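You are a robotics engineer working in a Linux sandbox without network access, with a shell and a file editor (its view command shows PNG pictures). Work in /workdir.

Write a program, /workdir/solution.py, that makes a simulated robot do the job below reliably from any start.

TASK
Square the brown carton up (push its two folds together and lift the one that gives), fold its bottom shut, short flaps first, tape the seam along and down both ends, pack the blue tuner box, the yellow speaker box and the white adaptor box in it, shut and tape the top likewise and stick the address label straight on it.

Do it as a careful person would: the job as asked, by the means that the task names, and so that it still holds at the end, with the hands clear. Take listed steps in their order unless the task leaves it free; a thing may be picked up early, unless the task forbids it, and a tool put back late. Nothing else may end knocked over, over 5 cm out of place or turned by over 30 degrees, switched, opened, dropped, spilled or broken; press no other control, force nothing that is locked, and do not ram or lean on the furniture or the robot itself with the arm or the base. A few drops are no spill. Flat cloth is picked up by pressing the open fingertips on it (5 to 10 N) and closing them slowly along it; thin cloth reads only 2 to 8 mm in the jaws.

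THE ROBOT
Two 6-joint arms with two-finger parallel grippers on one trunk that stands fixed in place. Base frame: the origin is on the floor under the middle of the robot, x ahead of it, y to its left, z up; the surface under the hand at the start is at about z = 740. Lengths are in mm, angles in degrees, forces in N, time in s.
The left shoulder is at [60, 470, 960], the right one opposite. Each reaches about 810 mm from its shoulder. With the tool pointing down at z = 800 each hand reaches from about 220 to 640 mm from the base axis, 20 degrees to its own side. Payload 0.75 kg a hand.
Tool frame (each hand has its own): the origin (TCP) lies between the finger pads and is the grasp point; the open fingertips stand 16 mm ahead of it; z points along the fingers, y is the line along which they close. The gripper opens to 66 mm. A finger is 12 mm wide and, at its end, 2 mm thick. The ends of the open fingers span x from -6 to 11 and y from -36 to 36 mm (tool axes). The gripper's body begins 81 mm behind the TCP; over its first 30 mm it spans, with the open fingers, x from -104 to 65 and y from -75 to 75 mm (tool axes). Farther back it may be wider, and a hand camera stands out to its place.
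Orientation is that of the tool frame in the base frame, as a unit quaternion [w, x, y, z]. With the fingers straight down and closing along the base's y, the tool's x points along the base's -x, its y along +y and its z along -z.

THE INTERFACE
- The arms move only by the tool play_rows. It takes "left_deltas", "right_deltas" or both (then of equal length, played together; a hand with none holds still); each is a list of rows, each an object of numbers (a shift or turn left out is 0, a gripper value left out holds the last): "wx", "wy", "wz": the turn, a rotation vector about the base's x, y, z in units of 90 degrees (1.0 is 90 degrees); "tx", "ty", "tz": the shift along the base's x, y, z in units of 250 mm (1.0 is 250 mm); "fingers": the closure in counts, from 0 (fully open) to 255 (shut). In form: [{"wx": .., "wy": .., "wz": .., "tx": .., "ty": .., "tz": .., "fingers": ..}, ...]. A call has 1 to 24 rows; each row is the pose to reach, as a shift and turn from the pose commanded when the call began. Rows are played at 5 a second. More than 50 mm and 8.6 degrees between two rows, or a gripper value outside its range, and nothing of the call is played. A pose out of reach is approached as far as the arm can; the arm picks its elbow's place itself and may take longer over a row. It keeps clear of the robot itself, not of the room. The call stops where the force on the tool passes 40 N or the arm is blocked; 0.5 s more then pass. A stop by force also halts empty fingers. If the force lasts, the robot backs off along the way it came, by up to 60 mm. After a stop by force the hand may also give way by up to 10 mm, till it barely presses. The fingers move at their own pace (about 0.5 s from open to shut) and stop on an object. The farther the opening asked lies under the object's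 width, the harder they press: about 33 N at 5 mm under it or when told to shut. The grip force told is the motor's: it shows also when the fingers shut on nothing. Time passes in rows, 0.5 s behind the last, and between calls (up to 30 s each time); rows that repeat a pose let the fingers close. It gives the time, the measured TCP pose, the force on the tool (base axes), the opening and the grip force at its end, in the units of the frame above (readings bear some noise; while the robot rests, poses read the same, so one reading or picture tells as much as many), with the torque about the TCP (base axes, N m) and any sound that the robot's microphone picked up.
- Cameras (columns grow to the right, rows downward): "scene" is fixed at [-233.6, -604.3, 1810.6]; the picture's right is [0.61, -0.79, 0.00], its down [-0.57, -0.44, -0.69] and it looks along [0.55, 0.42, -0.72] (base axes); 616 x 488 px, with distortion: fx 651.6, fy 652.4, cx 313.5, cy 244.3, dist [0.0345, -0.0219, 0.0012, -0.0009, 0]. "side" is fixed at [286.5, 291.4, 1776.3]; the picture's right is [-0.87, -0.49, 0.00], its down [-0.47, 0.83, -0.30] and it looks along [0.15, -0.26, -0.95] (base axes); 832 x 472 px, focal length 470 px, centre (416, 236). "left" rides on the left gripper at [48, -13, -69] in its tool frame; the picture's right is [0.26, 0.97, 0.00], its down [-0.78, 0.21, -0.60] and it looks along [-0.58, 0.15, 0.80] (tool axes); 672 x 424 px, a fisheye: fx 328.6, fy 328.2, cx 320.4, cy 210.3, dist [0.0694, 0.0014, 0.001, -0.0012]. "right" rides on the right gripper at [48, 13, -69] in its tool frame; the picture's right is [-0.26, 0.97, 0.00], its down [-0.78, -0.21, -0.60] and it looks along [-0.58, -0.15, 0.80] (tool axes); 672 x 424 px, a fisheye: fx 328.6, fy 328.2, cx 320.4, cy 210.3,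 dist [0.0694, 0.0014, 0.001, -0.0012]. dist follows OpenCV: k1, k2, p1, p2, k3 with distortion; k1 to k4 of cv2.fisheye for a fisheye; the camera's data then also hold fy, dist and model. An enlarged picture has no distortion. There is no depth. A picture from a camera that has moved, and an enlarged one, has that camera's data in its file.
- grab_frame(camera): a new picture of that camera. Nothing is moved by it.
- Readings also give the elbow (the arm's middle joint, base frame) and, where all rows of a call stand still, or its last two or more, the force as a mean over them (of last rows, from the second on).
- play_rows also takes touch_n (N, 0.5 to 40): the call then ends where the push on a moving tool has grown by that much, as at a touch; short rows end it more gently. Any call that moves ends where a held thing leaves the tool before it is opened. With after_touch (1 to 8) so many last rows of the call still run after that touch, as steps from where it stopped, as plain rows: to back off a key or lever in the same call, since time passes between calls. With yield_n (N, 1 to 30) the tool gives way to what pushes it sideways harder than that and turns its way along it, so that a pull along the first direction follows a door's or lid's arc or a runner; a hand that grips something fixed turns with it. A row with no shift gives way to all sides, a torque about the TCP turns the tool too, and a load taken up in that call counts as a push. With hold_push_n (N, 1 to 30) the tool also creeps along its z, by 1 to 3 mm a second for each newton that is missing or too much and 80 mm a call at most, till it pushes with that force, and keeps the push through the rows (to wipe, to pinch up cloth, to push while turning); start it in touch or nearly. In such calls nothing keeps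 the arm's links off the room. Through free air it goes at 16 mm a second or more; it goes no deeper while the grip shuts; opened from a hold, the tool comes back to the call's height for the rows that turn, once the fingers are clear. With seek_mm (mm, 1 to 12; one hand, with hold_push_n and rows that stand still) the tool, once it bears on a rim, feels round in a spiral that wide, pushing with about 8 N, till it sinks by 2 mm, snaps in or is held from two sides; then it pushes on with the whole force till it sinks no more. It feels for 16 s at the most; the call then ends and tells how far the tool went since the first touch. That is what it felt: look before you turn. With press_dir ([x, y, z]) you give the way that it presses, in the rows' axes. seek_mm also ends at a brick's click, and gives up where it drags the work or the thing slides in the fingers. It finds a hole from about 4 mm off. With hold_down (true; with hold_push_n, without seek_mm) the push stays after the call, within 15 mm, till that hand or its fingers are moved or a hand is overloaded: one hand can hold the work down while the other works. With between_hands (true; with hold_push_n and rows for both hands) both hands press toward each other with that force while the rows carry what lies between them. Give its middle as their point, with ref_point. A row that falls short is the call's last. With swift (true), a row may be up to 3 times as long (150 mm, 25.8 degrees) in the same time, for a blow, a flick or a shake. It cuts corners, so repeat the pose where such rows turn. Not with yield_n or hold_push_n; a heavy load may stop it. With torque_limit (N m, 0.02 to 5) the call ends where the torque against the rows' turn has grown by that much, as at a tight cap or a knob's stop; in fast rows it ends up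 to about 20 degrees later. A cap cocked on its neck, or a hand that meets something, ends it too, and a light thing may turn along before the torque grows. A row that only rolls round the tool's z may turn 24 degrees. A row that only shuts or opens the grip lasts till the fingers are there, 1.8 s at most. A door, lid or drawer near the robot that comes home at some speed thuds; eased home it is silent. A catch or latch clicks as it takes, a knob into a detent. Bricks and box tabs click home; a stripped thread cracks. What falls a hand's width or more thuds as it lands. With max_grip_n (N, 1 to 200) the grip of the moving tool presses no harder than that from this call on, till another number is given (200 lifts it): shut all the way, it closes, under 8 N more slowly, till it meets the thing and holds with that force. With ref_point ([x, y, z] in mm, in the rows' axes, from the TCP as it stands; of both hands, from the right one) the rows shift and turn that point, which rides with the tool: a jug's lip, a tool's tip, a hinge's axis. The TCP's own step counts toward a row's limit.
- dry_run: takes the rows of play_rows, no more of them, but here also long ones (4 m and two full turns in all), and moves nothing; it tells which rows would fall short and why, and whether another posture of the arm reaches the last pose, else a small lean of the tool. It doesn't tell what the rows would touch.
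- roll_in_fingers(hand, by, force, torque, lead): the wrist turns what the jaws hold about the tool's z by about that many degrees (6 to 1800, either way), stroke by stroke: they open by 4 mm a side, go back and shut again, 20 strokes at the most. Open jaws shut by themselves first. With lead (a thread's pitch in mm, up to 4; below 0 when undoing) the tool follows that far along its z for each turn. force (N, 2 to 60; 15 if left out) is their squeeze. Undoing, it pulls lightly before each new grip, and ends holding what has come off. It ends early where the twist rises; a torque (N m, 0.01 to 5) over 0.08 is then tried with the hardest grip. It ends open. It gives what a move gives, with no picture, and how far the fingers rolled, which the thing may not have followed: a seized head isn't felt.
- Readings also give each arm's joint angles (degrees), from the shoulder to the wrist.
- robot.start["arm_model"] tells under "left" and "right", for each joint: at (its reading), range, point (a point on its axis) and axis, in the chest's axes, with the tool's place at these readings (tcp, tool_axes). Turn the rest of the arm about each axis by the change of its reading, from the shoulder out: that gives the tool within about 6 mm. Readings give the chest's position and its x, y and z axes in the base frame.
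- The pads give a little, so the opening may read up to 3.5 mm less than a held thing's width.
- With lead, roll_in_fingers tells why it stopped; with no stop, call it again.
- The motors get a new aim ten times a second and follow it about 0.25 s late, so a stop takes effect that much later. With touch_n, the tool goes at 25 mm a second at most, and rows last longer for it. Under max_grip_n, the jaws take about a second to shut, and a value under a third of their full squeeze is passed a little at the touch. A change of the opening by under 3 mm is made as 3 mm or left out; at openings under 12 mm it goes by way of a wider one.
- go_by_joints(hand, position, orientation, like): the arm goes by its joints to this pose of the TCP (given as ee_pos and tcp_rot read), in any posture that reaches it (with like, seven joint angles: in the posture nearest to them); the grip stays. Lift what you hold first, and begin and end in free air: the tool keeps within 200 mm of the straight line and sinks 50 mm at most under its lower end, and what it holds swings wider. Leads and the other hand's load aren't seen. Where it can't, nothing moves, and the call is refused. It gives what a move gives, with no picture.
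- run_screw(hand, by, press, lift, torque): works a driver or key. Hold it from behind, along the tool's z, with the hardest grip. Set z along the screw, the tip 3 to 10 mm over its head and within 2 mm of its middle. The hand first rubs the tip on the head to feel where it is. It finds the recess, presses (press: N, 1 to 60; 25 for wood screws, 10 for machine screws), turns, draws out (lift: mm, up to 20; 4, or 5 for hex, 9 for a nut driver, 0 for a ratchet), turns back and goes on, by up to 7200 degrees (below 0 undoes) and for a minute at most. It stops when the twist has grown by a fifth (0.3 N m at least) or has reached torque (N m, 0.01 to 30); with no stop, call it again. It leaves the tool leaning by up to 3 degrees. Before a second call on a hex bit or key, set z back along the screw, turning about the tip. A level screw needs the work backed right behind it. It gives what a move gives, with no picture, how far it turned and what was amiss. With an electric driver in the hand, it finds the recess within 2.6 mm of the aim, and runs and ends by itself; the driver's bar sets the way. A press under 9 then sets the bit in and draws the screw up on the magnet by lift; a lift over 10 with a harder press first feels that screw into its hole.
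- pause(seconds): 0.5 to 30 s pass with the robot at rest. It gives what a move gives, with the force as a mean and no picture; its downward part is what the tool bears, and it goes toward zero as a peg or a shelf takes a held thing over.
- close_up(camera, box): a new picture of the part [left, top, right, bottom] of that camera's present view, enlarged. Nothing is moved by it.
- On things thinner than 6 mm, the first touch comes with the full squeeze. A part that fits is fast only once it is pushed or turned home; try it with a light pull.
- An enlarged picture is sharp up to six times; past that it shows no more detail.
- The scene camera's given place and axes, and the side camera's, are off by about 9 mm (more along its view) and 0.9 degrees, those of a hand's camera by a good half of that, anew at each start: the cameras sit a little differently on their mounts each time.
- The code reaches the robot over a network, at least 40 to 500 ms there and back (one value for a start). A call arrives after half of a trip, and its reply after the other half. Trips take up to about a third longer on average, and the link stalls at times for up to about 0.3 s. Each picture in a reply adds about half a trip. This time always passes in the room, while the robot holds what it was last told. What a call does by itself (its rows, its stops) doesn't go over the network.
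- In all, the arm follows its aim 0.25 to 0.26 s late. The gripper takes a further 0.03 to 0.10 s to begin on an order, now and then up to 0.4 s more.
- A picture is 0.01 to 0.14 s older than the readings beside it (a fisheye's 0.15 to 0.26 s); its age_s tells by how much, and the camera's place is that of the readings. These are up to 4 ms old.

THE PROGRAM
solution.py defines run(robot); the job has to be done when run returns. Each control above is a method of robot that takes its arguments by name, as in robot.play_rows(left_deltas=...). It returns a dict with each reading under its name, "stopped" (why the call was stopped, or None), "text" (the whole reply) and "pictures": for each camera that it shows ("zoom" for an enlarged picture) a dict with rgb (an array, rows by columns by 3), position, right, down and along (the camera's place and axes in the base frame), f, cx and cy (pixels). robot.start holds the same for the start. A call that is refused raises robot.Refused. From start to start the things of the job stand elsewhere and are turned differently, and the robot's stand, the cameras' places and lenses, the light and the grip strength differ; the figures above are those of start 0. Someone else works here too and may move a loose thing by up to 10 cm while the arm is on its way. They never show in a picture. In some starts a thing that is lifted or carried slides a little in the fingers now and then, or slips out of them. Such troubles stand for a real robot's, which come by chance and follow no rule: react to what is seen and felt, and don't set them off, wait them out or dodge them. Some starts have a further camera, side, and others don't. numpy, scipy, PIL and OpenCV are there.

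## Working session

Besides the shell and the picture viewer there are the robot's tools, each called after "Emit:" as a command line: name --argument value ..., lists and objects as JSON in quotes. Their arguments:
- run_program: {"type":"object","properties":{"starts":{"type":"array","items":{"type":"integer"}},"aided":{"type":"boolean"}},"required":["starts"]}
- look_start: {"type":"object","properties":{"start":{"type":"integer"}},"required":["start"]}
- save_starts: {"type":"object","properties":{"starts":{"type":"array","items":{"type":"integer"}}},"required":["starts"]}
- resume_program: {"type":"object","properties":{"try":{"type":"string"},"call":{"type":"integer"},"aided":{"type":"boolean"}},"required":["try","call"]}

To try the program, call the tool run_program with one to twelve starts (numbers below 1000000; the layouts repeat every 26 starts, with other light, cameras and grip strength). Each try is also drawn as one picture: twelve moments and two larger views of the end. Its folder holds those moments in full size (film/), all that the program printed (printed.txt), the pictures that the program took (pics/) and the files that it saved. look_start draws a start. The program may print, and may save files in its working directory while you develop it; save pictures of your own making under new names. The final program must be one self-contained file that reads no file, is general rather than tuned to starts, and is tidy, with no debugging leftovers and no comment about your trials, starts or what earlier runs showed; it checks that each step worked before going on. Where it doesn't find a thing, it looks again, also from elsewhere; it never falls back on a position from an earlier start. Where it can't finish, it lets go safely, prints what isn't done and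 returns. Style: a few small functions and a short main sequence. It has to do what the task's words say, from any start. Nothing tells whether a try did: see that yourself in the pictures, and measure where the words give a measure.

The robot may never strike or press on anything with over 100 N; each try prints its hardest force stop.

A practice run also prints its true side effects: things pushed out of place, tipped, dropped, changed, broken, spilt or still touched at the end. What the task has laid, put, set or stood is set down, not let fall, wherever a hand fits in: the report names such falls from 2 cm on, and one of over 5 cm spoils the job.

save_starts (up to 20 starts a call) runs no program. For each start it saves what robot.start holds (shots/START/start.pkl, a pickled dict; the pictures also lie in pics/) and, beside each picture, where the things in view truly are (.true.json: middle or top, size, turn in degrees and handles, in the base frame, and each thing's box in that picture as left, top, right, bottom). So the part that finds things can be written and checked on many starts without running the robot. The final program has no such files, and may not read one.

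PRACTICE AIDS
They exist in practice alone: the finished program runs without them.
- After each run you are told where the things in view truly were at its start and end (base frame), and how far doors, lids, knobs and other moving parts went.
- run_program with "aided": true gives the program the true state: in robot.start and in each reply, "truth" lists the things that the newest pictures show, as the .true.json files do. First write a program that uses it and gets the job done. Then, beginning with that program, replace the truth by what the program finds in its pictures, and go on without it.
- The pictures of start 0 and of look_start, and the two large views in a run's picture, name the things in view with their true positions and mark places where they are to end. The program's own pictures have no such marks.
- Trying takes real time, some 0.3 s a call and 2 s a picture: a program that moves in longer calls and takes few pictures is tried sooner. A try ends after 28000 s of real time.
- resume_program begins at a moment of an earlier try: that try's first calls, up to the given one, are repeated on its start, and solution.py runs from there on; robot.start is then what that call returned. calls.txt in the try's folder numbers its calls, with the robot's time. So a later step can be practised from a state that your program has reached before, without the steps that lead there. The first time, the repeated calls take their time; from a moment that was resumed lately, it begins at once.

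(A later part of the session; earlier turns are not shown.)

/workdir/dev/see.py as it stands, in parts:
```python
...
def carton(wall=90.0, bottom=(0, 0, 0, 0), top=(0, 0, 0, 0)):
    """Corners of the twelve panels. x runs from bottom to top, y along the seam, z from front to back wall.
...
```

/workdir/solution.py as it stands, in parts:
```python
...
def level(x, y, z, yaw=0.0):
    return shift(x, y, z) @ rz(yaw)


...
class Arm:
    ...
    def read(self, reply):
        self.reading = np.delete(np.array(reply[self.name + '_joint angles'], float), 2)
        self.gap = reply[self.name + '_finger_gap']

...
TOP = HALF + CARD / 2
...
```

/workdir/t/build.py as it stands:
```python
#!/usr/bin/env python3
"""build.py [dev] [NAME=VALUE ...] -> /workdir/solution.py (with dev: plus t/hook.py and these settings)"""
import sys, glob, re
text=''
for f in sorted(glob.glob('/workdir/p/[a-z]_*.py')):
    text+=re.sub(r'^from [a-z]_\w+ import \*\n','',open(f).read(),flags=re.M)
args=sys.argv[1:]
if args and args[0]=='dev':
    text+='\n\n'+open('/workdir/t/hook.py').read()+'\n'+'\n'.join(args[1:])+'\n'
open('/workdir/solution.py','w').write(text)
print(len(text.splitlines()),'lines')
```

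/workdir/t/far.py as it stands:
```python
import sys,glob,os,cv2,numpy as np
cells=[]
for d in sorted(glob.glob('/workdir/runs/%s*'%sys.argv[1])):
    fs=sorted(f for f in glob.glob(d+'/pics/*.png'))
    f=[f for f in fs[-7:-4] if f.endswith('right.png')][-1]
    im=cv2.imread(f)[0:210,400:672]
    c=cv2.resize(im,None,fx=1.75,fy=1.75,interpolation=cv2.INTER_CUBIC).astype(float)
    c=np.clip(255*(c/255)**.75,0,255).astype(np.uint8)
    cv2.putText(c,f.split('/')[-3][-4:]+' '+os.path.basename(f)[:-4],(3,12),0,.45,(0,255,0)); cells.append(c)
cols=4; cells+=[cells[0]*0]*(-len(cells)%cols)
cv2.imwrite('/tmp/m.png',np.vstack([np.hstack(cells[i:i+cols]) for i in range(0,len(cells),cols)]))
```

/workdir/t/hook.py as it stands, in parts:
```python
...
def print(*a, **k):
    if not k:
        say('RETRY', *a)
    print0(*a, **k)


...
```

View /tmp/m1.png

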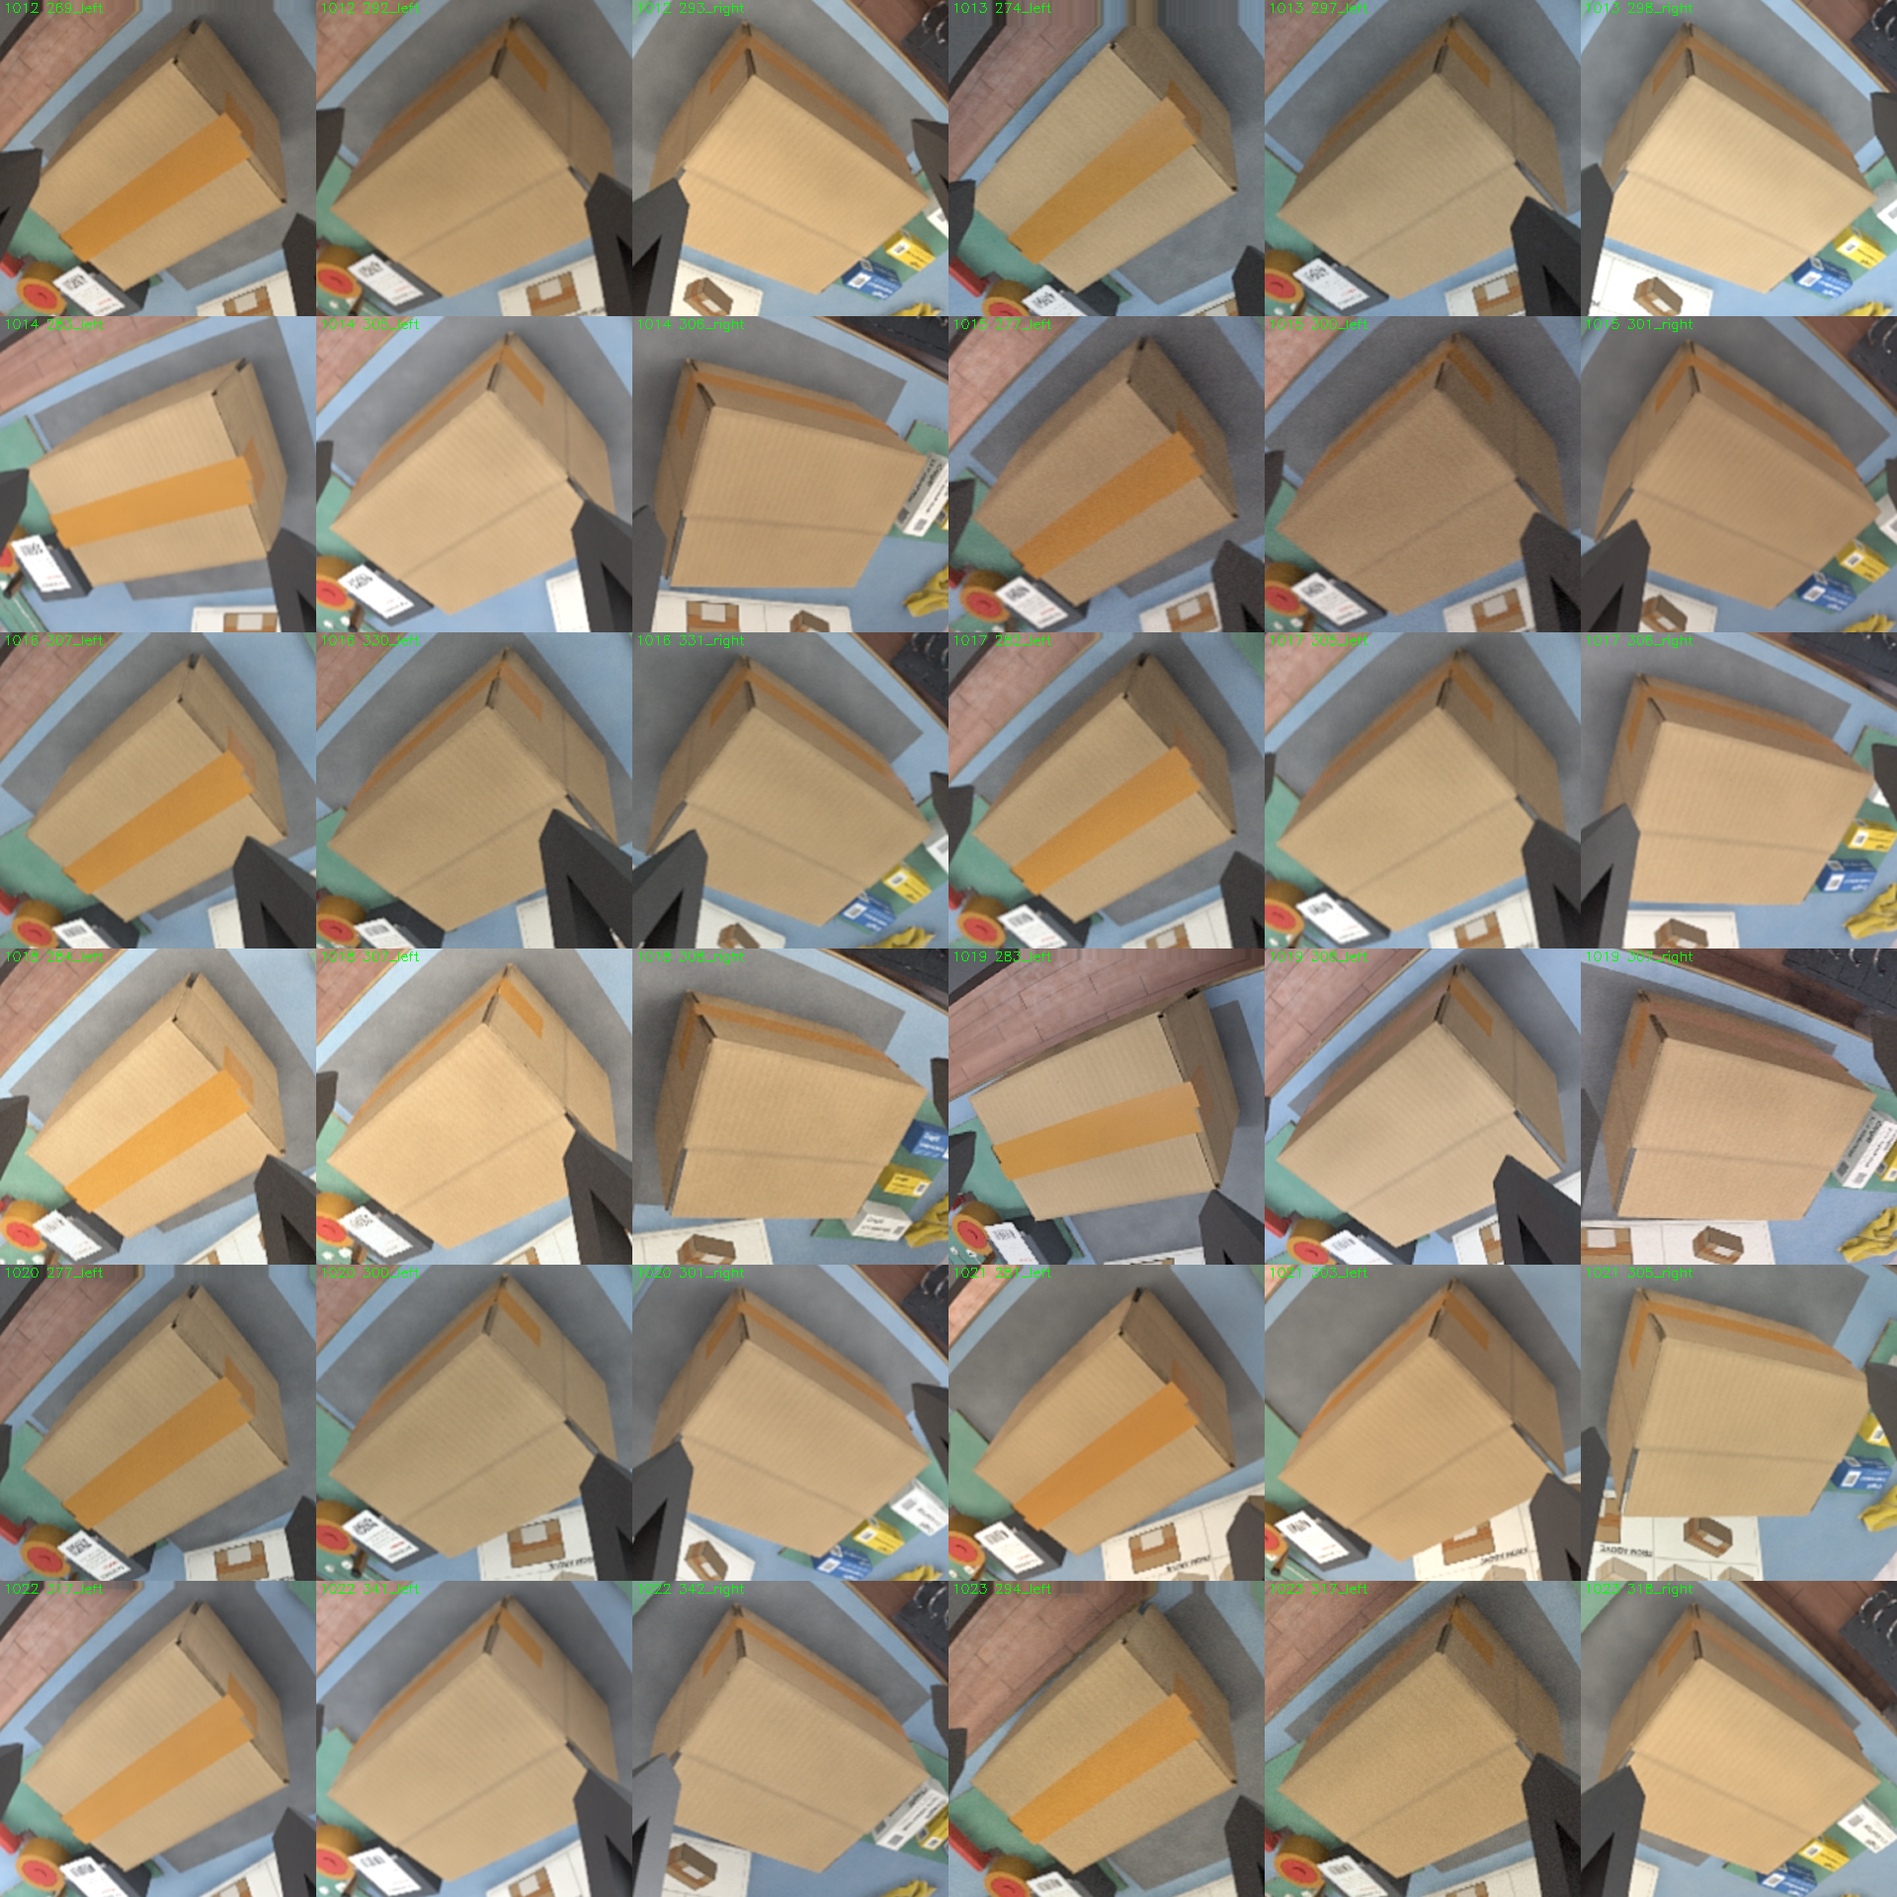

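View /tmp/m2.png

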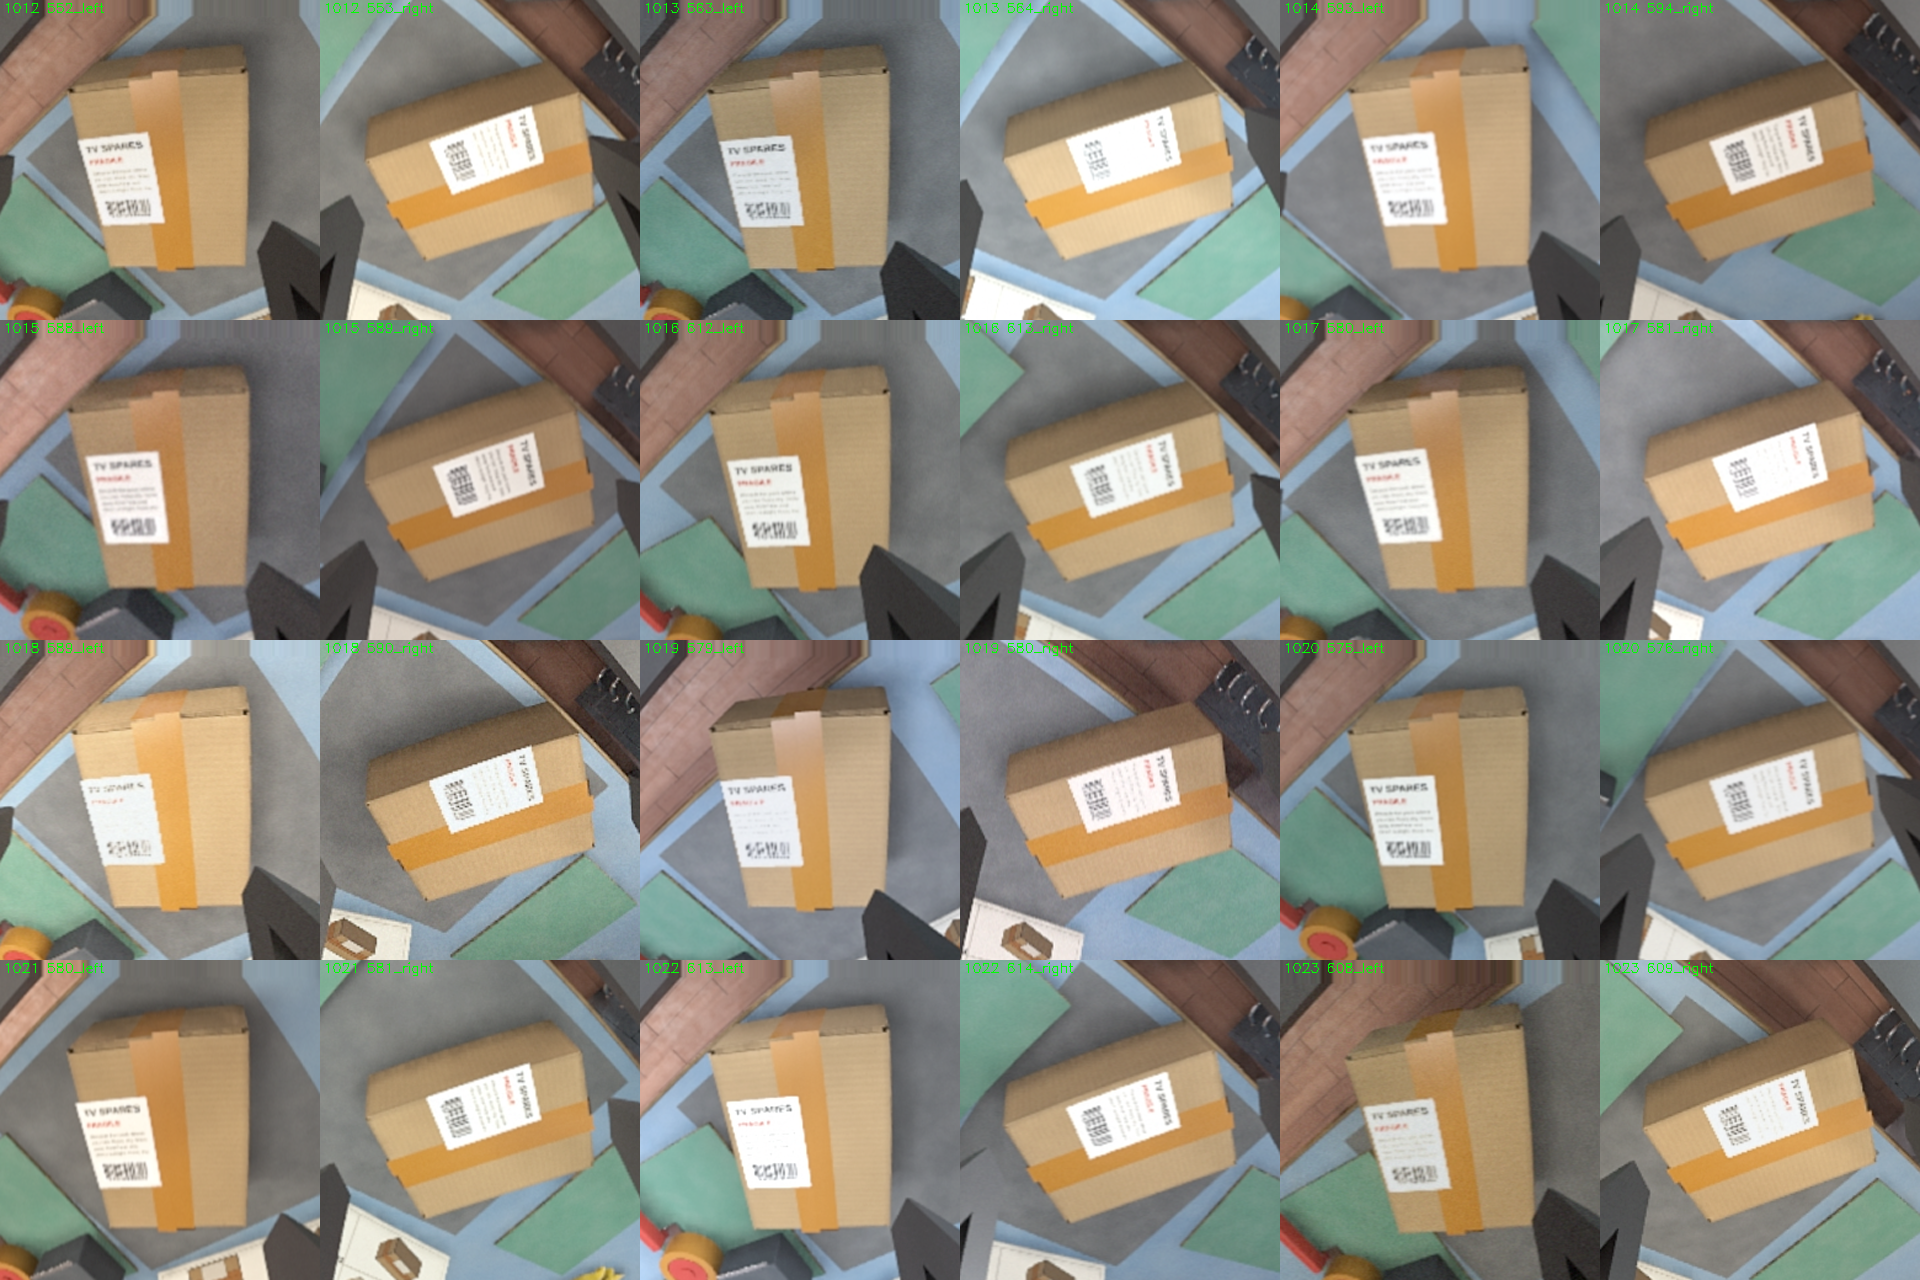

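View /tmp/m3.png

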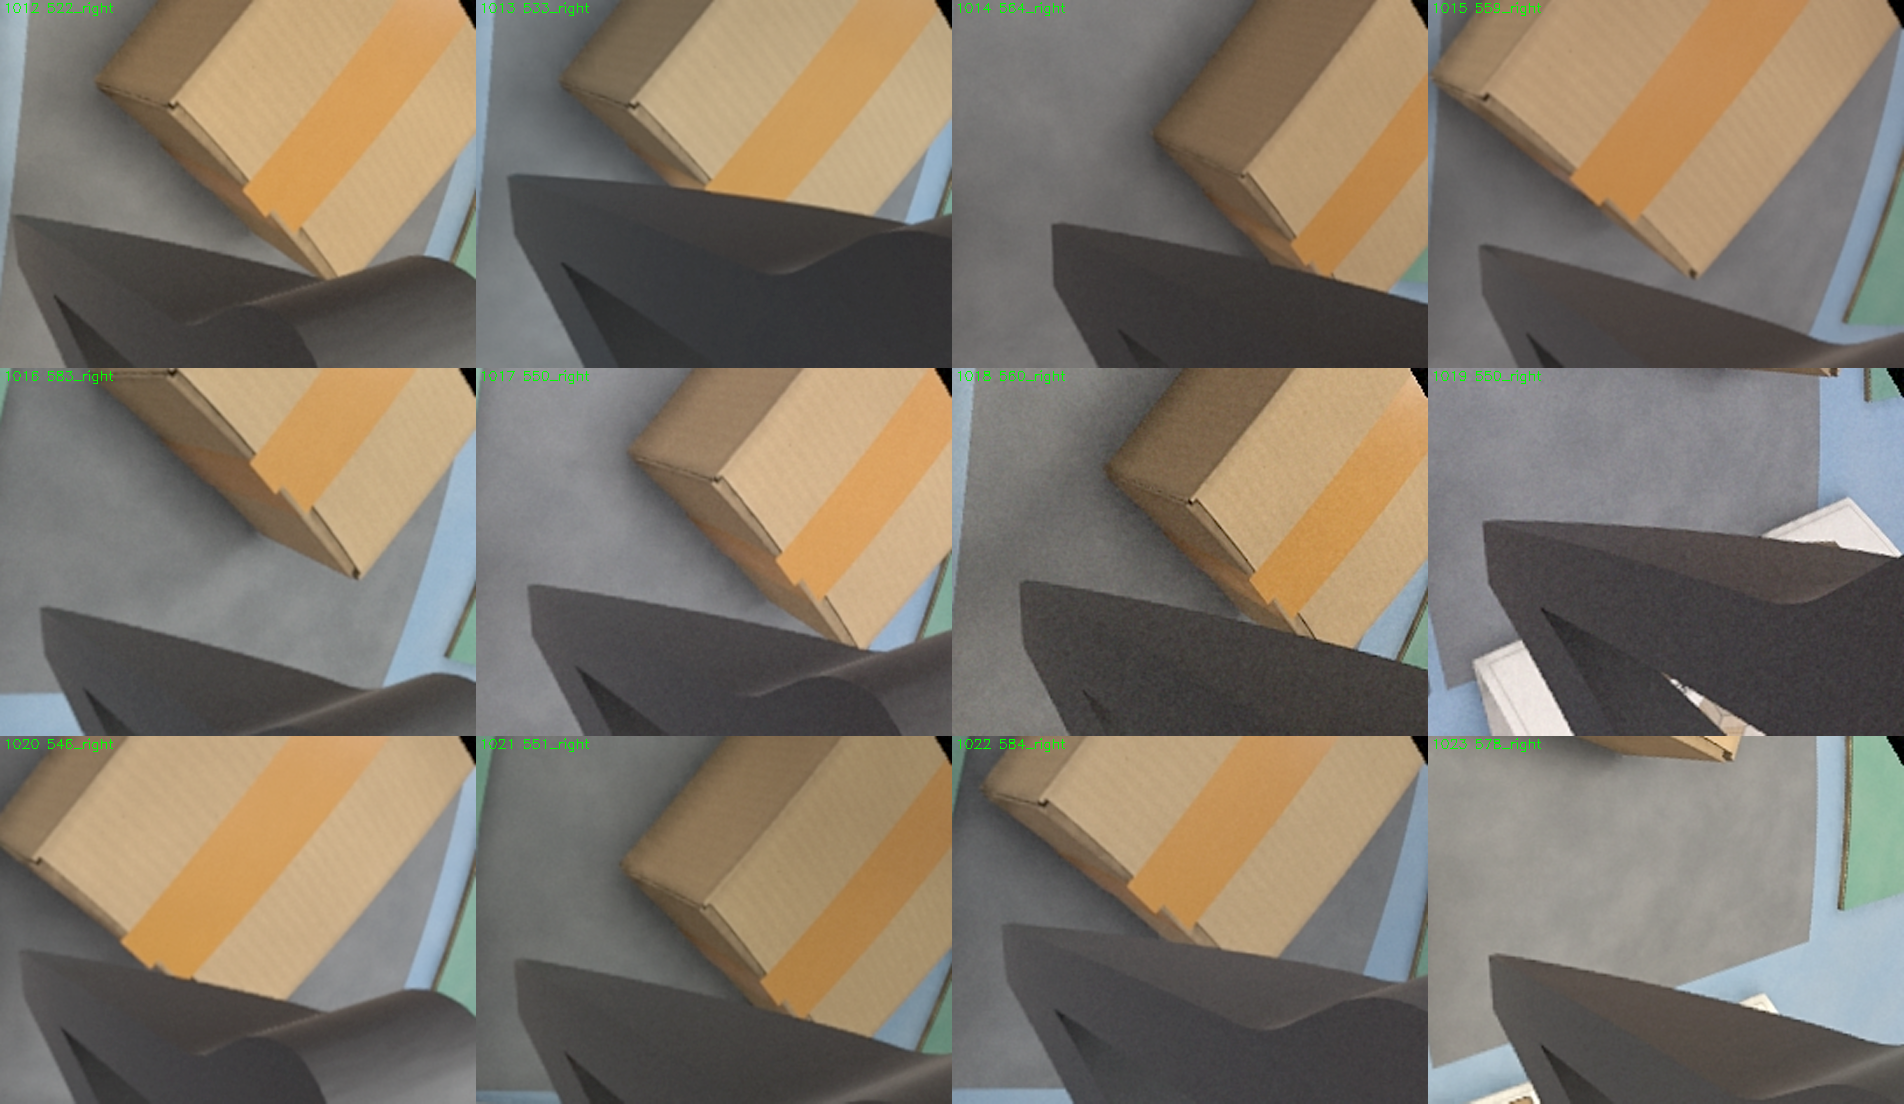

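```bash
cd /workdir && ls p && wc -l p/* && grep -n "^def \|^class " solution.py | tr '\n' ' ' | cut -c1-7000; echo; grep -n -i "label" solution.py | head -70
```

```text
a_geo.py
b_arm.py
c_see.py
d_things.py
e_bot.py
f_carton.py
g_flaps.py
h_tape.py
i_pack.py
  175 p/a_geo.py
  193 p/b_arm.py
  174 p/c_see.py
  169 p/d_things.py
  191 p/e_bot.py
  267 p/f_carton.py
  218 p/g_flaps.py
  247 p/h_tape.py
  148 p/i_pack.py
 1782 total
18:class Trouble(Exception): 22:def check(worked, complaint): 27:def attempt(step, *arguments, tries=3): 47:def cos(angle): 51:def sin(angle): 55:def bearing(x, y): 59:def wrap(angle, period=360): 63:def unit(v): 67:def pose(place, axes=np.eye(3)): 73:def shift(x=0.0, y=0.0, z=0.0): 77:def rx(angle): 82:def ry(angle): 87:def rz(angle): 92:def level(x, y, z, yaw=0.0): 96:def yaw_of(T): 101:def put(T, points): 105:def up(T, height): 109:def back(T, distance): 113:def about(point, turn): 117:def twist(step): 122:def between(A, B): 127:def moved(T, step): 131:def blend(A, B, share): 135:def apart(A, B): 140:def near(A, B, mm, deg): 145:def hand(tip, heading=0.0, lean=0.0, roll=0.0): 151:def block(centre, size): 155:def planes(solid): 163:def distance(points, solid): 169:def first_hit(rays, solid): 192:class Arm: 353:def easiest(plans, ease, enough=12): 365:def camera_pose(picture): 386:def sample(image, pixels): 393:class View: 443:def on_edges(solid, spots): 449:def outline(view, solid, spacing): 466:def find_edges(view, like, solid, reach, spacing): 482:def misses(view, solid, edges): 487:def adjust(views, model, edges, x, sigma, scale): 495:def fit(views, likes, model, sigma, reaches, x=None, spacing=8.0): 507:def contrast(view, like, solid, shifts, cell): 517:def covered(view, like, solid): 525:def standing_out(views, likes, solids, shifts,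 cell): 530:def search(views, likes, solid, frame, span, turns, cell): 553:def panel(side, wall=90.0, angle=0.0): 563:def carton_shape(angles): 574:def disc(centre, radius, height, parts=12): 579:class Thing: 596:def locate(thing, views, span, turns, cell, give=()): 616:def likeliest(thing, former, views, give): 637:def find_mount(arm, views): 653:def find_cast(arm, views, carton): 661:def own_edges(view, like, carton): 669:def reconcile(arms, pairs, carton, edges=None): 699:def calibrate(arms, views, carton): 720:def poised(bend): 725:class Bot: 908:def survey(bot): 921:def take_stock(bot, views): 943:def in_lane(bot, x, y, room): 949:def resting(bot, frame, height=0.0, angles=None): 954:def see_carton(bot, frame=None, wall=None, upper=None, give=(1, 3, 3, 3, 3, 0), arms=None): 966:def changing(bot, *outcome, holding_on=False, **more): 989:def floor_of(carton): 994:def detour(bot, start, goal): 1006:def drag_flat(bot, goal): 1022:def left_fold(F, y=0.0, z=0.0): 1027:def right_fold(F, y=0.0, z=0.0, lean=7.6): 1032:def press_folds(bot, F, force): 1056:def open_out(bot, F): 1069:def pop(bot): 1087:def pinch_flaps(bot, arms): 1092:def stands(carton): 1096:def stand_up(bot): 1124:def shear(bot, sides, along, furthest, last): 1155:def square(bot): 1169:def carry(bot, goal, lift): 1184:def bring(bot, place, lift): 1192:def bring_to_tape(bot, lift): 1197:def turn_back(bot): 1221:def quarter_turn(bot, spot, lean, roll, x): 1246:def lay_down(bot): 1252:def set_upright(bot): 1265:def poke(frame, side, angle, radius=65, off=2.0): 1275:def pokes(frame, side, angles): 1279:def reach_flap(bot, arm, side): 1285:def fold_pair(bot, sides, furthest): 1295:def crease(bot, arms): 1308:def fold_short_flaps(bot, arms): 1321:def fold_bottom_short_flaps(bot): 1325:def fold_top_short_flaps(bot):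 1330:def holding(frame, height, along=72): 1335:def hold_shut(bot): 1344:def see_shut(bot): 1351:def fold_bottom_long_flaps(bot): 1358:def fold_top_long_flaps(bot): 1395:def take_gun(bot): 1415:def level_gun(bot, backdrop): 1436:def drooped(droop, slide=6.0): 1441:def droop_of(grasp): 1445:def slide_of(grasp): 1449:def out_of(grasp): 1453:def note_grasp(arm, grasp): 1457:def see_gun_in_hand(bot, backdrop, slid=28): 1485:def feel_gun_in_hand(bot): 1492:def rolling(bot, along, height, slope, wrung=0.0): 1497:def roll(bot, *stations, push=None, **options): 1502:def unwring(bot, *station): 1508:def tape_end(bot, way, slope, first, last): 1525:def tape_first_end(bot, backdrop): 1536:def pinning(frame, height): 1541:def tape_top(bot): 1565:def tape_last_end(bot): 1580:def lay_gun(bot): 1599:def run_tape(bot): 1623:def tape(bot): 1637:def take_box(bot, box, grasp, over): 1662:def release_box(bot, *way_out): 1669:def pack_box(bot, box, berth): 1699:def pack(bot): 1709:def by_edge(frame, x, z, pitch): 1714:def peel_label(bot): 1727:def press_label(bot, spot): 1748:def stick_label(bot): 1764:def run(robot): 

1:"""Squares up a flat carton, shuts and tapes its bottom, packs three boxes, shuts and tapes its top and labels it.
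931:    bot.label = find(bot.right, 'label', [PAPER], [block(NONE, [114, 76, 0.5])], level(x + 100, y - 300, FEEDER_TOP), balls=[(30, 0, 0, 40)])
933:    bot.things['feeder'] = Thing('feeder', [], [block([26, 0, -37.5], [118, 120, 75])], bot.label.frame)
934:    bot.gun = find(bot.right, 'tape gun', [RED, TAPE], HANDLE + ROLL, bot.label.frame @ shift(-80, -130, -46),
936:    tools = Thing('packing board', [], [block(NONE, [340, 260, 1])], bot.label.frame @ shift(-70, -55, BOARD - FEEDER_TOP))
1707:# ---------------------------------------------------------------- labelling
1710:    """The right fingers, one above the other, at the label's near end."""
1714:def peel_label(bot):
1715:    right, label = bot.right, bot.label
1716:    bot.find(label, [right], offsets=CLOSE)
1717:    bot.things['feeder'].frame = label.frame
1718:    above, before, pick, *away = (by_edge(label.frame, *station) for station in (
1727:def press_label(bot, spot):
1728:    """The right hand lowers the label's far end on the carton; the left one holds that down, and then dabs the rest on."""
1748:def stick_label(bot):
1749:    stuck = copy.copy(bot.label)
1751:        peel_label(bot)
1752:        press_label(bot, bot.carton.frame @ level(-45, 0, TOP, 90))
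1755:    check(near(stuck.frame, spot, 50, 8), 'the label is not straight on the carton')
1761:         pack, fold_top_short_flaps, fold_top_long_flaps, tape, stick_label)
1774:    print('The carton is packed, taped and labelled.')
```

```bash
cd /workdir && sed -n 1485,1774p solution.py
```

```text
def feel_gun_in_hand(bot):
    """While the roller bears on the carton, the hand's height tells how far the gun has slid."""
    right = bot.right
    gun = right.at() @ right.grasp
    note_grasp(right, inv(right.at()) @ up(gun, bot.carton.place()[2] + TOP + 13 - (gun @ ROLLER)[2, 3]))


def rolling(bot, along, height, slope, wrung=0.0):
    """The hand's pose that puts the roller here over the seam, the handle at this slope, and wrings it against the grip."""
    return bot.carton.frame @ shift(0, along, TOP + height) @ rx(slope - 90) @ HEAD_DOWN @ inv(bot.right.grasp @ ROLLER) @ rz(wrung)


def roll(bot, *stations, push=None, **options):
    force = None if push is None else push[0] * bot.carton.frame[:3, 1] + push[1] * Z
    bot.move(bot.right.to(*(rolling(bot, *station) for station in stations), push=force), **options)


def unwring(bot, *station):
    """Each wringing leaves the gun a little farther out of the fingers."""
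    roll(bot, station, push=(0, 0), mm=6, deg=4)
    note_grasp(bot.right, bot.right.grasp @ shift(6.5))


def tape_end(bot, way, slope, first, last):
    """Rolls along an end wall, pressing this way, till the tape is heard to run: harder and to either side if need be."""
    frame, along = bot.carton.frame, -136 * way
    bot.heard = []
    for aside, harder in ((-4, 0), (-4, 4), (-15, 4), (8, 4)):
        bot.carton.frame = frame @ shift(aside)
        roll(bot, (along - 8 * way, first, slope), push=(0, 0), mm=6, deg=4)
        roll(bot, (along, first, slope, 3 * way), push=(3.5 * way, 0), mm=3, deg=2)
        roll(bot, (along, first, slope, (14 + harder) * way), push=(5.5 * way, 0), deg=2.5, rest=1)
        roll(bot, (along, last, slope, (18 + harder) * way), push=(6 * way, 0), mm=3.5, rest=1)
        bot.carton.frame = frame
        if bot.heard.count('rip') > 1:
            return
        unwring(bot, along - 6 * way, last, slope)
    raise Trouble('the tape does not stick to the end wall')


def tape_first_end(bot, backdrop):
    stations = (-175, 40, 90), (-155, -46, 94), (0, 16, 90), (137, 4, 40), (135, -51, 38, -18)
    bot.travel(bot.right, *(rolling(bot, *station) for station in stations), bend=-1, deg=4)
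    check(see_gun_in_hand(bot, backdrop), 'the gun is not to be seen in the hand')
    roll(bot, (-165, -26, 94), (-152, -46, 94), mm=10, deg=4, free=True)
    tape_end(bot, 1, 94, -46, -7)
    unwring(bot, -139, -7, 92)
    roll(bot, (-142, 10, 90), (-140, 40, 90), mm=7, rest=2)
    see_gun_in_hand(bot, backdrop, slid=0)


def pinning(frame, height):
    """The shut left fingers on the back flap, out of the gun's way."""
    return frame @ hand([64, 20, TOP + height], 204, 55)


def tape_top(bot):
    """Along the seam; halfway the tape holds the flaps, and the left hand moves aside to hold the carton.
    A roller that has caught on the first edge twists the gun, which pries the fingers open."""
    frame, (left, right) = bot.carton.frame, bot.arms
    straight = right.gap
    bot.heard = []
    for start in (-109, -100, -90):
        roll(bot, (start, 36, 90), push=(0, 0), mm=7)
        roll(bot, (start, 12, 90), push=(0, -9), mm=4, rest=1)
        feel_gun_in_hand(bot)
        roll(bot, (start, 14, 90), (start + 38, 14, 90), push=(1.5, -9), mm=5)
        if right.gap < straight + 1.5:
            break
        roll(bot, (-135, 18, 90), (-140, 40, 90), push=(0, 0), mm=6)
    roll(bot, (-10, 14, 90), mm=10)
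    check(bot.heard.count('rip') > 1, 'the tape does not stick to the seam')
    bot.move(left.to(holding(frame, 15), holding(frame, 45, 110), push=NONE), mm=12)
    bot.travel(left, pinning(frame, 40), pinning(frame, 0), gap=0)
    bot.move(left.to(pinning(frame, 0), push=-14 * Z), mm=8)
    roll(bot, (90, 14, 90), mm=8)
    feel_gun_in_hand(bot)
    roll(bot, (115, 14, 86), mm=8)


def tape_last_end(bot):
    """Over the edge, down the end wall while the left hand pushes against that, and the blade tipped into the tape.
    A carton that gives way lets the roller ride high, so it goes farther down unless a long tab has been heard to run."""
    roll(bot, (126, 18, 82), (142, 14, 76), push=(0, 0), mm=4)
    roll(bot, (143, 6, 55), (142, -10, 40), mm=6, deg=4, rest=1)
    bot.move(bot.left.to(bot.left.q, push=4 * bot.carton.frame[:3, 1] - 14 * Z), rest=1)
    tape_end(bot, -1, 38, -11, -41)
    depth = 41 if bot.heard.count('rip') > 2 else 51
    roll(bot, (136, -depth, 38, -18), mm=3.5, rest=1)
    roll(bot, (134, 2 - depth, 48, -14), (136, 3 - depth, 58, -12), mm=6, deg=2)
    roll(bot, (142, 7 - depth, 52), push=(0, 0), deg=3)
    roll(bot, (158, 12 - depth, 50), (156, 50, 60), (60, 125, 85), mm=10, deg=4)
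    check('snap' in bot.heard, 'the tape is not cut')


def lay_gun(bot):
    """Back on its place: head first, and then the handle down in an arc about the head."""
    right, gun = bot.right, bot.gun
    gun.frame = bot.gun_place
    held_at = GUN_GRIP[:3, 3] - slide_of(right.grasp) * X + max(out_of(right.grasp) - 12, 0) * Z
    right.tip = TIP * Z
    bot.travel(right, poised(75), mm=25, deg=5)
    right.grasp = about(PIVOT, ry(droop_of(right.grasp) - 45)) @ right.grasp
    spots = [put(about([153, -17, -29], ry(angle)), held_at) - TIP * Z for angle in (48, 40, 30, 20, 10, 0)]
    arc = easiest(([gun.frame @ hand(spot, skew, 0, 180) for spot in spots] for skew in SKEWS), lambda arc: right.ease([up(arc[0], 80), *arc]), 2)
    bot.travel(right, up(arc[0], 80), *arc, mm=25)
    bot.move(right.to(up(arc[0], 30)), mm=15, free=True)
    with contextlib.suppress(Trouble):
        bot.move(right.to(*arc), mm=8)
    bot.grip([right], 52)
    right.take(None)
    bot.move(right.to(up(right.goal(), 100)), mm=20)


def run_tape(bot):
    """One strip from end wall to end wall. If that goes wrong, the left hand stays on the flaps for the next try."""
    left, right = bot.arms
    if not near(left.goal(), holding(bot.carton.frame, 0), 40, 20):
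        hold_shut(bot)
    bot.move(left.to(left.q, push=-12 * Z), rest=2)
    see_shut(bot)
    try:
        take_gun(bot)
        backdrop = bot.look(left)
        level_gun(bot, backdrop)
        tape_first_end(bot, backdrop)
        tape_top(bot)
        tape_last_end(bot)
        bot.move(left.to(pinning(bot.carton.frame, 40), push=NONE), mm=10)
        bot.travel(left, PARK, gap=OPEN)
    except Trouble:
        bot.withdraw(right)
        raise
    finally:
        if right.holds:
            attempt(lay_gun, bot)


def tape(bot):
    bot.carton.angles[LONG] = 48
    with changing(bot, upper=88):
        attempt(run_tape, bot)
    check(min(bot.carton.angles[1:5]) > 75, 'the tape does not hold the flaps shut')


# ---------------------------------------------------------------- packing

FLOOR = -HALF + 1.5 * CARD
BERTHS = (55, 3, 12), (61, 43, 13), (-8, -2, 0)
BOX_GRIP = 24


def take_box(bot, box, grasp, over):
    """Beyond easy reach the hand leans outward. Its lower finger then comes down early and feels its way to the box's side."""
    left, top = bot.left, box.blocks()[0].max(0) * Z

    def plan(skew, turn):
        frame = box.frame @ rz(turn)
        outward = np.sign(frame[:3, 1] @ (box.place() - left.shoulder))
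        pick = frame @ about(top, rx(outward * skew)) @ grasp
        inward = pose(-outward * skew * frame[:3, 1])
        return (back(pick, 70), inward @ back(pick, 40), inward @ back(pick, 16), back(pick, 16), pick,
                inward @ inward @ up(pick, 3), inward @ inward @ up(pick, 65))
    turns = sorted((0, 180), key=lambda turn: apart(box.frame @ rz(turn) @ grasp, over)[1])
    above, before, *approach, pick, off, lifted = easiest((plan(*each) for each in itertools.product((0, 6, 12), turns)), left.ease, 9)
    bot.travel(left, above, pick, gap=OPEN)
    bot.move(left.to(before), free=True)
    bot.confirm(box, left, offsets=CLOSE, enough=0.45)
    bot.move(left.to(*approach, pick), mm=7)
    check(near(left.at(), pick, 11, 7), 'the fingers do not get round the %s' % box.name)
    bot.grip([left], 0, max_grip_n=BOX_GRIP)
    bot.grip([left], 0)
    check(30 < left.gap < 60, 'the %s is not in the fingers' % box.name)
    left.take(box, inv(grasp), 0.15)
    bot.move(left.to(off, lifted), mm=8)


def release_box(bot, *way_out):
    left = bot.left
    bot.grip([left], min(left.gap + 10, OPEN))
    left.take(None)
    bot.move(left.to(*way_out), mm=14, max_grip_n=200)


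def pack_box(bot, box, berth):
    """Lays a box crosswise in the carton. A berth is its place along the seam, its height over the floor and its tilt."""
    if box.name not in bot.things:
        return
    left, frame, (along, height, tilt) = bot.left, bot.carton.frame, berth
    _, width, thickness = np.ptp(box.blocks()[0], axis=0)
    grasp = hand([28, 0, thickness / 2 - 18], 0, 25)
    over = frame @ shift(0, 25, FLOOR + 195) @ grasp
    mouth = frame @ shift(0, along - tilt / 2, FLOOR + 125) @ rx(tilt) @ grasp
    rest = frame @ shift(0, along, FLOOR + height + (thickness + width * sin(tilt)) / 2) @ rx(tilt) @ grasp
    bot.find(box, [left], offsets=CLOSE, enough=0.45)
    try:
        take_box(bot, box, grasp, over)
        bot.travel(left, over, mouth, rest, mm=25)
        bot.confirm(bot.carton, bot.right, give=(1, 1, 1, 1, 1, 0))
        bot.move(left.to(mouth), mm=12, free=True)
        bot.move(left.to(rest), mm=8)
        del bot.things[box.name]
        release_box(bot, mouth, over)
    except Trouble:
        bot.withdraw(left)
        if left.holds:
            bot.travel(left, up(left.taken_at, 65), left.taken_at, mm=25)
            bot.move(left.to(left.taken_at), mm=8)
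            release_box(bot, back(left.taken_at, 70))
        elif np.all(np.abs(put(inv(frame), box.place())[:2]) < [WIDTH / 2, LENGTH / 2]):
            bot.things.pop(box.name, None)
        raise


def pack(bot):
    see_carton(bot)
    bring(bot, shift(395, max(-15, in_lane(bot, 395, -10, 165)[1, 3])), 8)
    for box, berth in zip(bot.boxes, BERTHS):
        attempt(pack_box, bot, box, berth)
    see_carton(bot)


# ---------------------------------------------------------------- labelling

def by_edge(frame, x, z, pitch):
    """The right fingers, one above the other, at the label's near end."""
    return frame @ shift(x, 0, z) @ ry(pitch) @ hand(NONE, -23, 90, 90)


def peel_label(bot):
    right, label = bot.right, bot.label
    bot.find(label, [right], offsets=CLOSE)
    bot.things['feeder'].frame = label.frame
    above, before, pick, *away = (by_edge(label.frame, *station) for station in (
        (-90, 40, 35), (-70, 0, 38), (-41, 0, 38), (-46, 20, 36), (-51, 55, 32), (-90, 110, 26)))
    bot.travel(right, above, before, pick, gap=27)
    bot.move(right.to(before), mm=12, free=True)
    bot.move(right.to(pick), mm=6)
    bot.grip([right], 0)
    bot.move(right.to(*away), mm=8)


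def press_label(bot, spot):
    """The right hand lowers the label's far end on the carton; the left one holds that down, and then dabs the rest on."""
    left, right = bot.arms

    def dab(x, z):
        return spot @ hand([x, 0, z], 180, 43)
    bot.travel(left, dab(110, 110), dab(40, 0), dab(-40, 0), gap=40)
    bot.travel(right, by_edge(spot, -15, 130, 25), by_edge(spot, -33, 10, 40))
    bot.move(right.to(by_edge(spot, -15, 70, 25)), mm=15, free=True)
    bot.move(right.to(by_edge(spot, -23, 45, 27), by_edge(spot, -30, 25, 32), by_edge(spot, -33, 10, 40)), mm=5)
    bot.move(left.to(dab(35, 25)), free=True)
    bot.move(left.to(dab(35, 0), push=-8 * Z), mm=5, rest=1)
    bot.grip([right], 12)
    bot.move(right.to(by_edge(spot, -62, 12, 40), by_edge(spot, -90, 25, 40)), mm=5)
    bot.move(right.to(by_edge(spot, -130, 110, 40)), free=True)
    for last, x in ((35, 0), (0, -38)):
        bot.move(left.to(dab(last, 14), dab(x, 14), push=NONE), mm=10)
        bot.move(left.to(dab(x, 0), push=-8 * Z), mm=5, rest=1)
    bot.move(left.to(dab(-38, 30), dab(20, 100), push=NONE), mm=12)


def stick_label(bot):
    stuck = copy.copy(bot.label)
    with changing(bot):
        peel_label(bot)
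        press_label(bot, bot.carton.frame @ level(-45, 0, TOP, 90))
    spot = stuck.frame = bot.carton.frame @ level(-45, 0, TOP, 90)
    bot.find(stuck, bot.arms)
    check(near(stuck.frame, spot, 50, 8), 'the label is not straight on the carton')


# ---------------------------------------------------------------- the job

STEPS = (survey, pop, stand_up, square, fold_bottom_short_flaps, fold_bottom_long_flaps, tape, turn_back, lay_down, set_upright,
         pack, fold_top_short_flaps, fold_top_long_flaps, tape, stick_label)


def run(robot):
    bot = Bot(robot)
    for done, step in enumerate(STEPS):
        try:
            attempt(step, bot, tries=4)
        except Trouble as trouble:
            for arm in bot.arms:
                bot.withdraw(arm)
            print('Stopped: %s. Not done: %s.' % (trouble, ', '.join(each.__name__.replace('_', ' ') for each in STEPS[done:])))
            return
    print('The carton is packed, taped and labelled.')
```

```bash
cd /workdir && python3 - <<'E'
p='p/i_pack.py'; s=open(p).read()
s=s.replace("""# ---------------------------------------------------------------- labelling

def by_edge""","""# ---------------------------------------------------------------- labelling

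LABEL_SPOT = level(-42, 0, TOP, 90)


def by_edge""")
s=s.replace("bot.carton.frame @ level(-45, 0, TOP, 90)","bot.carton.frame @ LABEL_SPOT")
open(p,'w').write(s)
E
python3 t/build.py && diff final_1650.py solution.py; python3 -c "import ast;ast.parse(open('/workdir/solution.py').read())" && python3 -c "import sys;sys.path.insert(0,'/workdir');import solution;print(solution.LABEL_SPOT.round(1))"; cp solution.py final_1815.py; md5sum solution.py; sed -n 215,232p t/hook.py
```

```text
1777 lines
1708a1709,1711
> LABEL_SPOT = level(-42, 0, TOP, 90)
> 
> 
1752,1753c1755,1756
<         press_label(bot, bot.carton.frame @ level(-45, 0, TOP, 90))
<     spot = stuck.frame = bot.carton.frame @ level(-45, 0, TOP, 90)
---
>         press_label(bot, bot.carton.frame @ LABEL_SPOT)
>     spot = stuck.frame = bot.carton.frame @ LABEL_SPOT
[[  0.   -1.    0.  -42. ]
 [  1.    0.    0.    0. ]
 [  0.    0.    1.   52.7]
 [  0.    0.    0.    1. ]]
07cdcb1d4943db1e3dadfbe7cc7296f9  solution.py
                peek(bot)
            return
        if PEEK:
            peek(bot)
        r = robot.pause(seconds=0.5)
        keep('step_%d.pkl' % (i + 1), (bot, robot.calls))
        with open('steps.txt', 'a') as f:
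            print(i + 1, robot.calls, r['time'] / 5, *r['left_joint angles'], *r['right_joint angles'], file=f)
    say('DONE t %.0f' % robot.time)
    if i == 14:
        with contextlib.suppress(Trouble):
            F = bot.carton.frame
            views = bot.look_at([bot.right], put(F, [0, -124, 0]), (70, 170, 230)) + bot.look_at([bot.left], put(F, [0, 124, 0]), (-170, 130, 250))
            keep('ends.pkl', dict(after=bot.carton, views=[slim(v) for v in views]))
```

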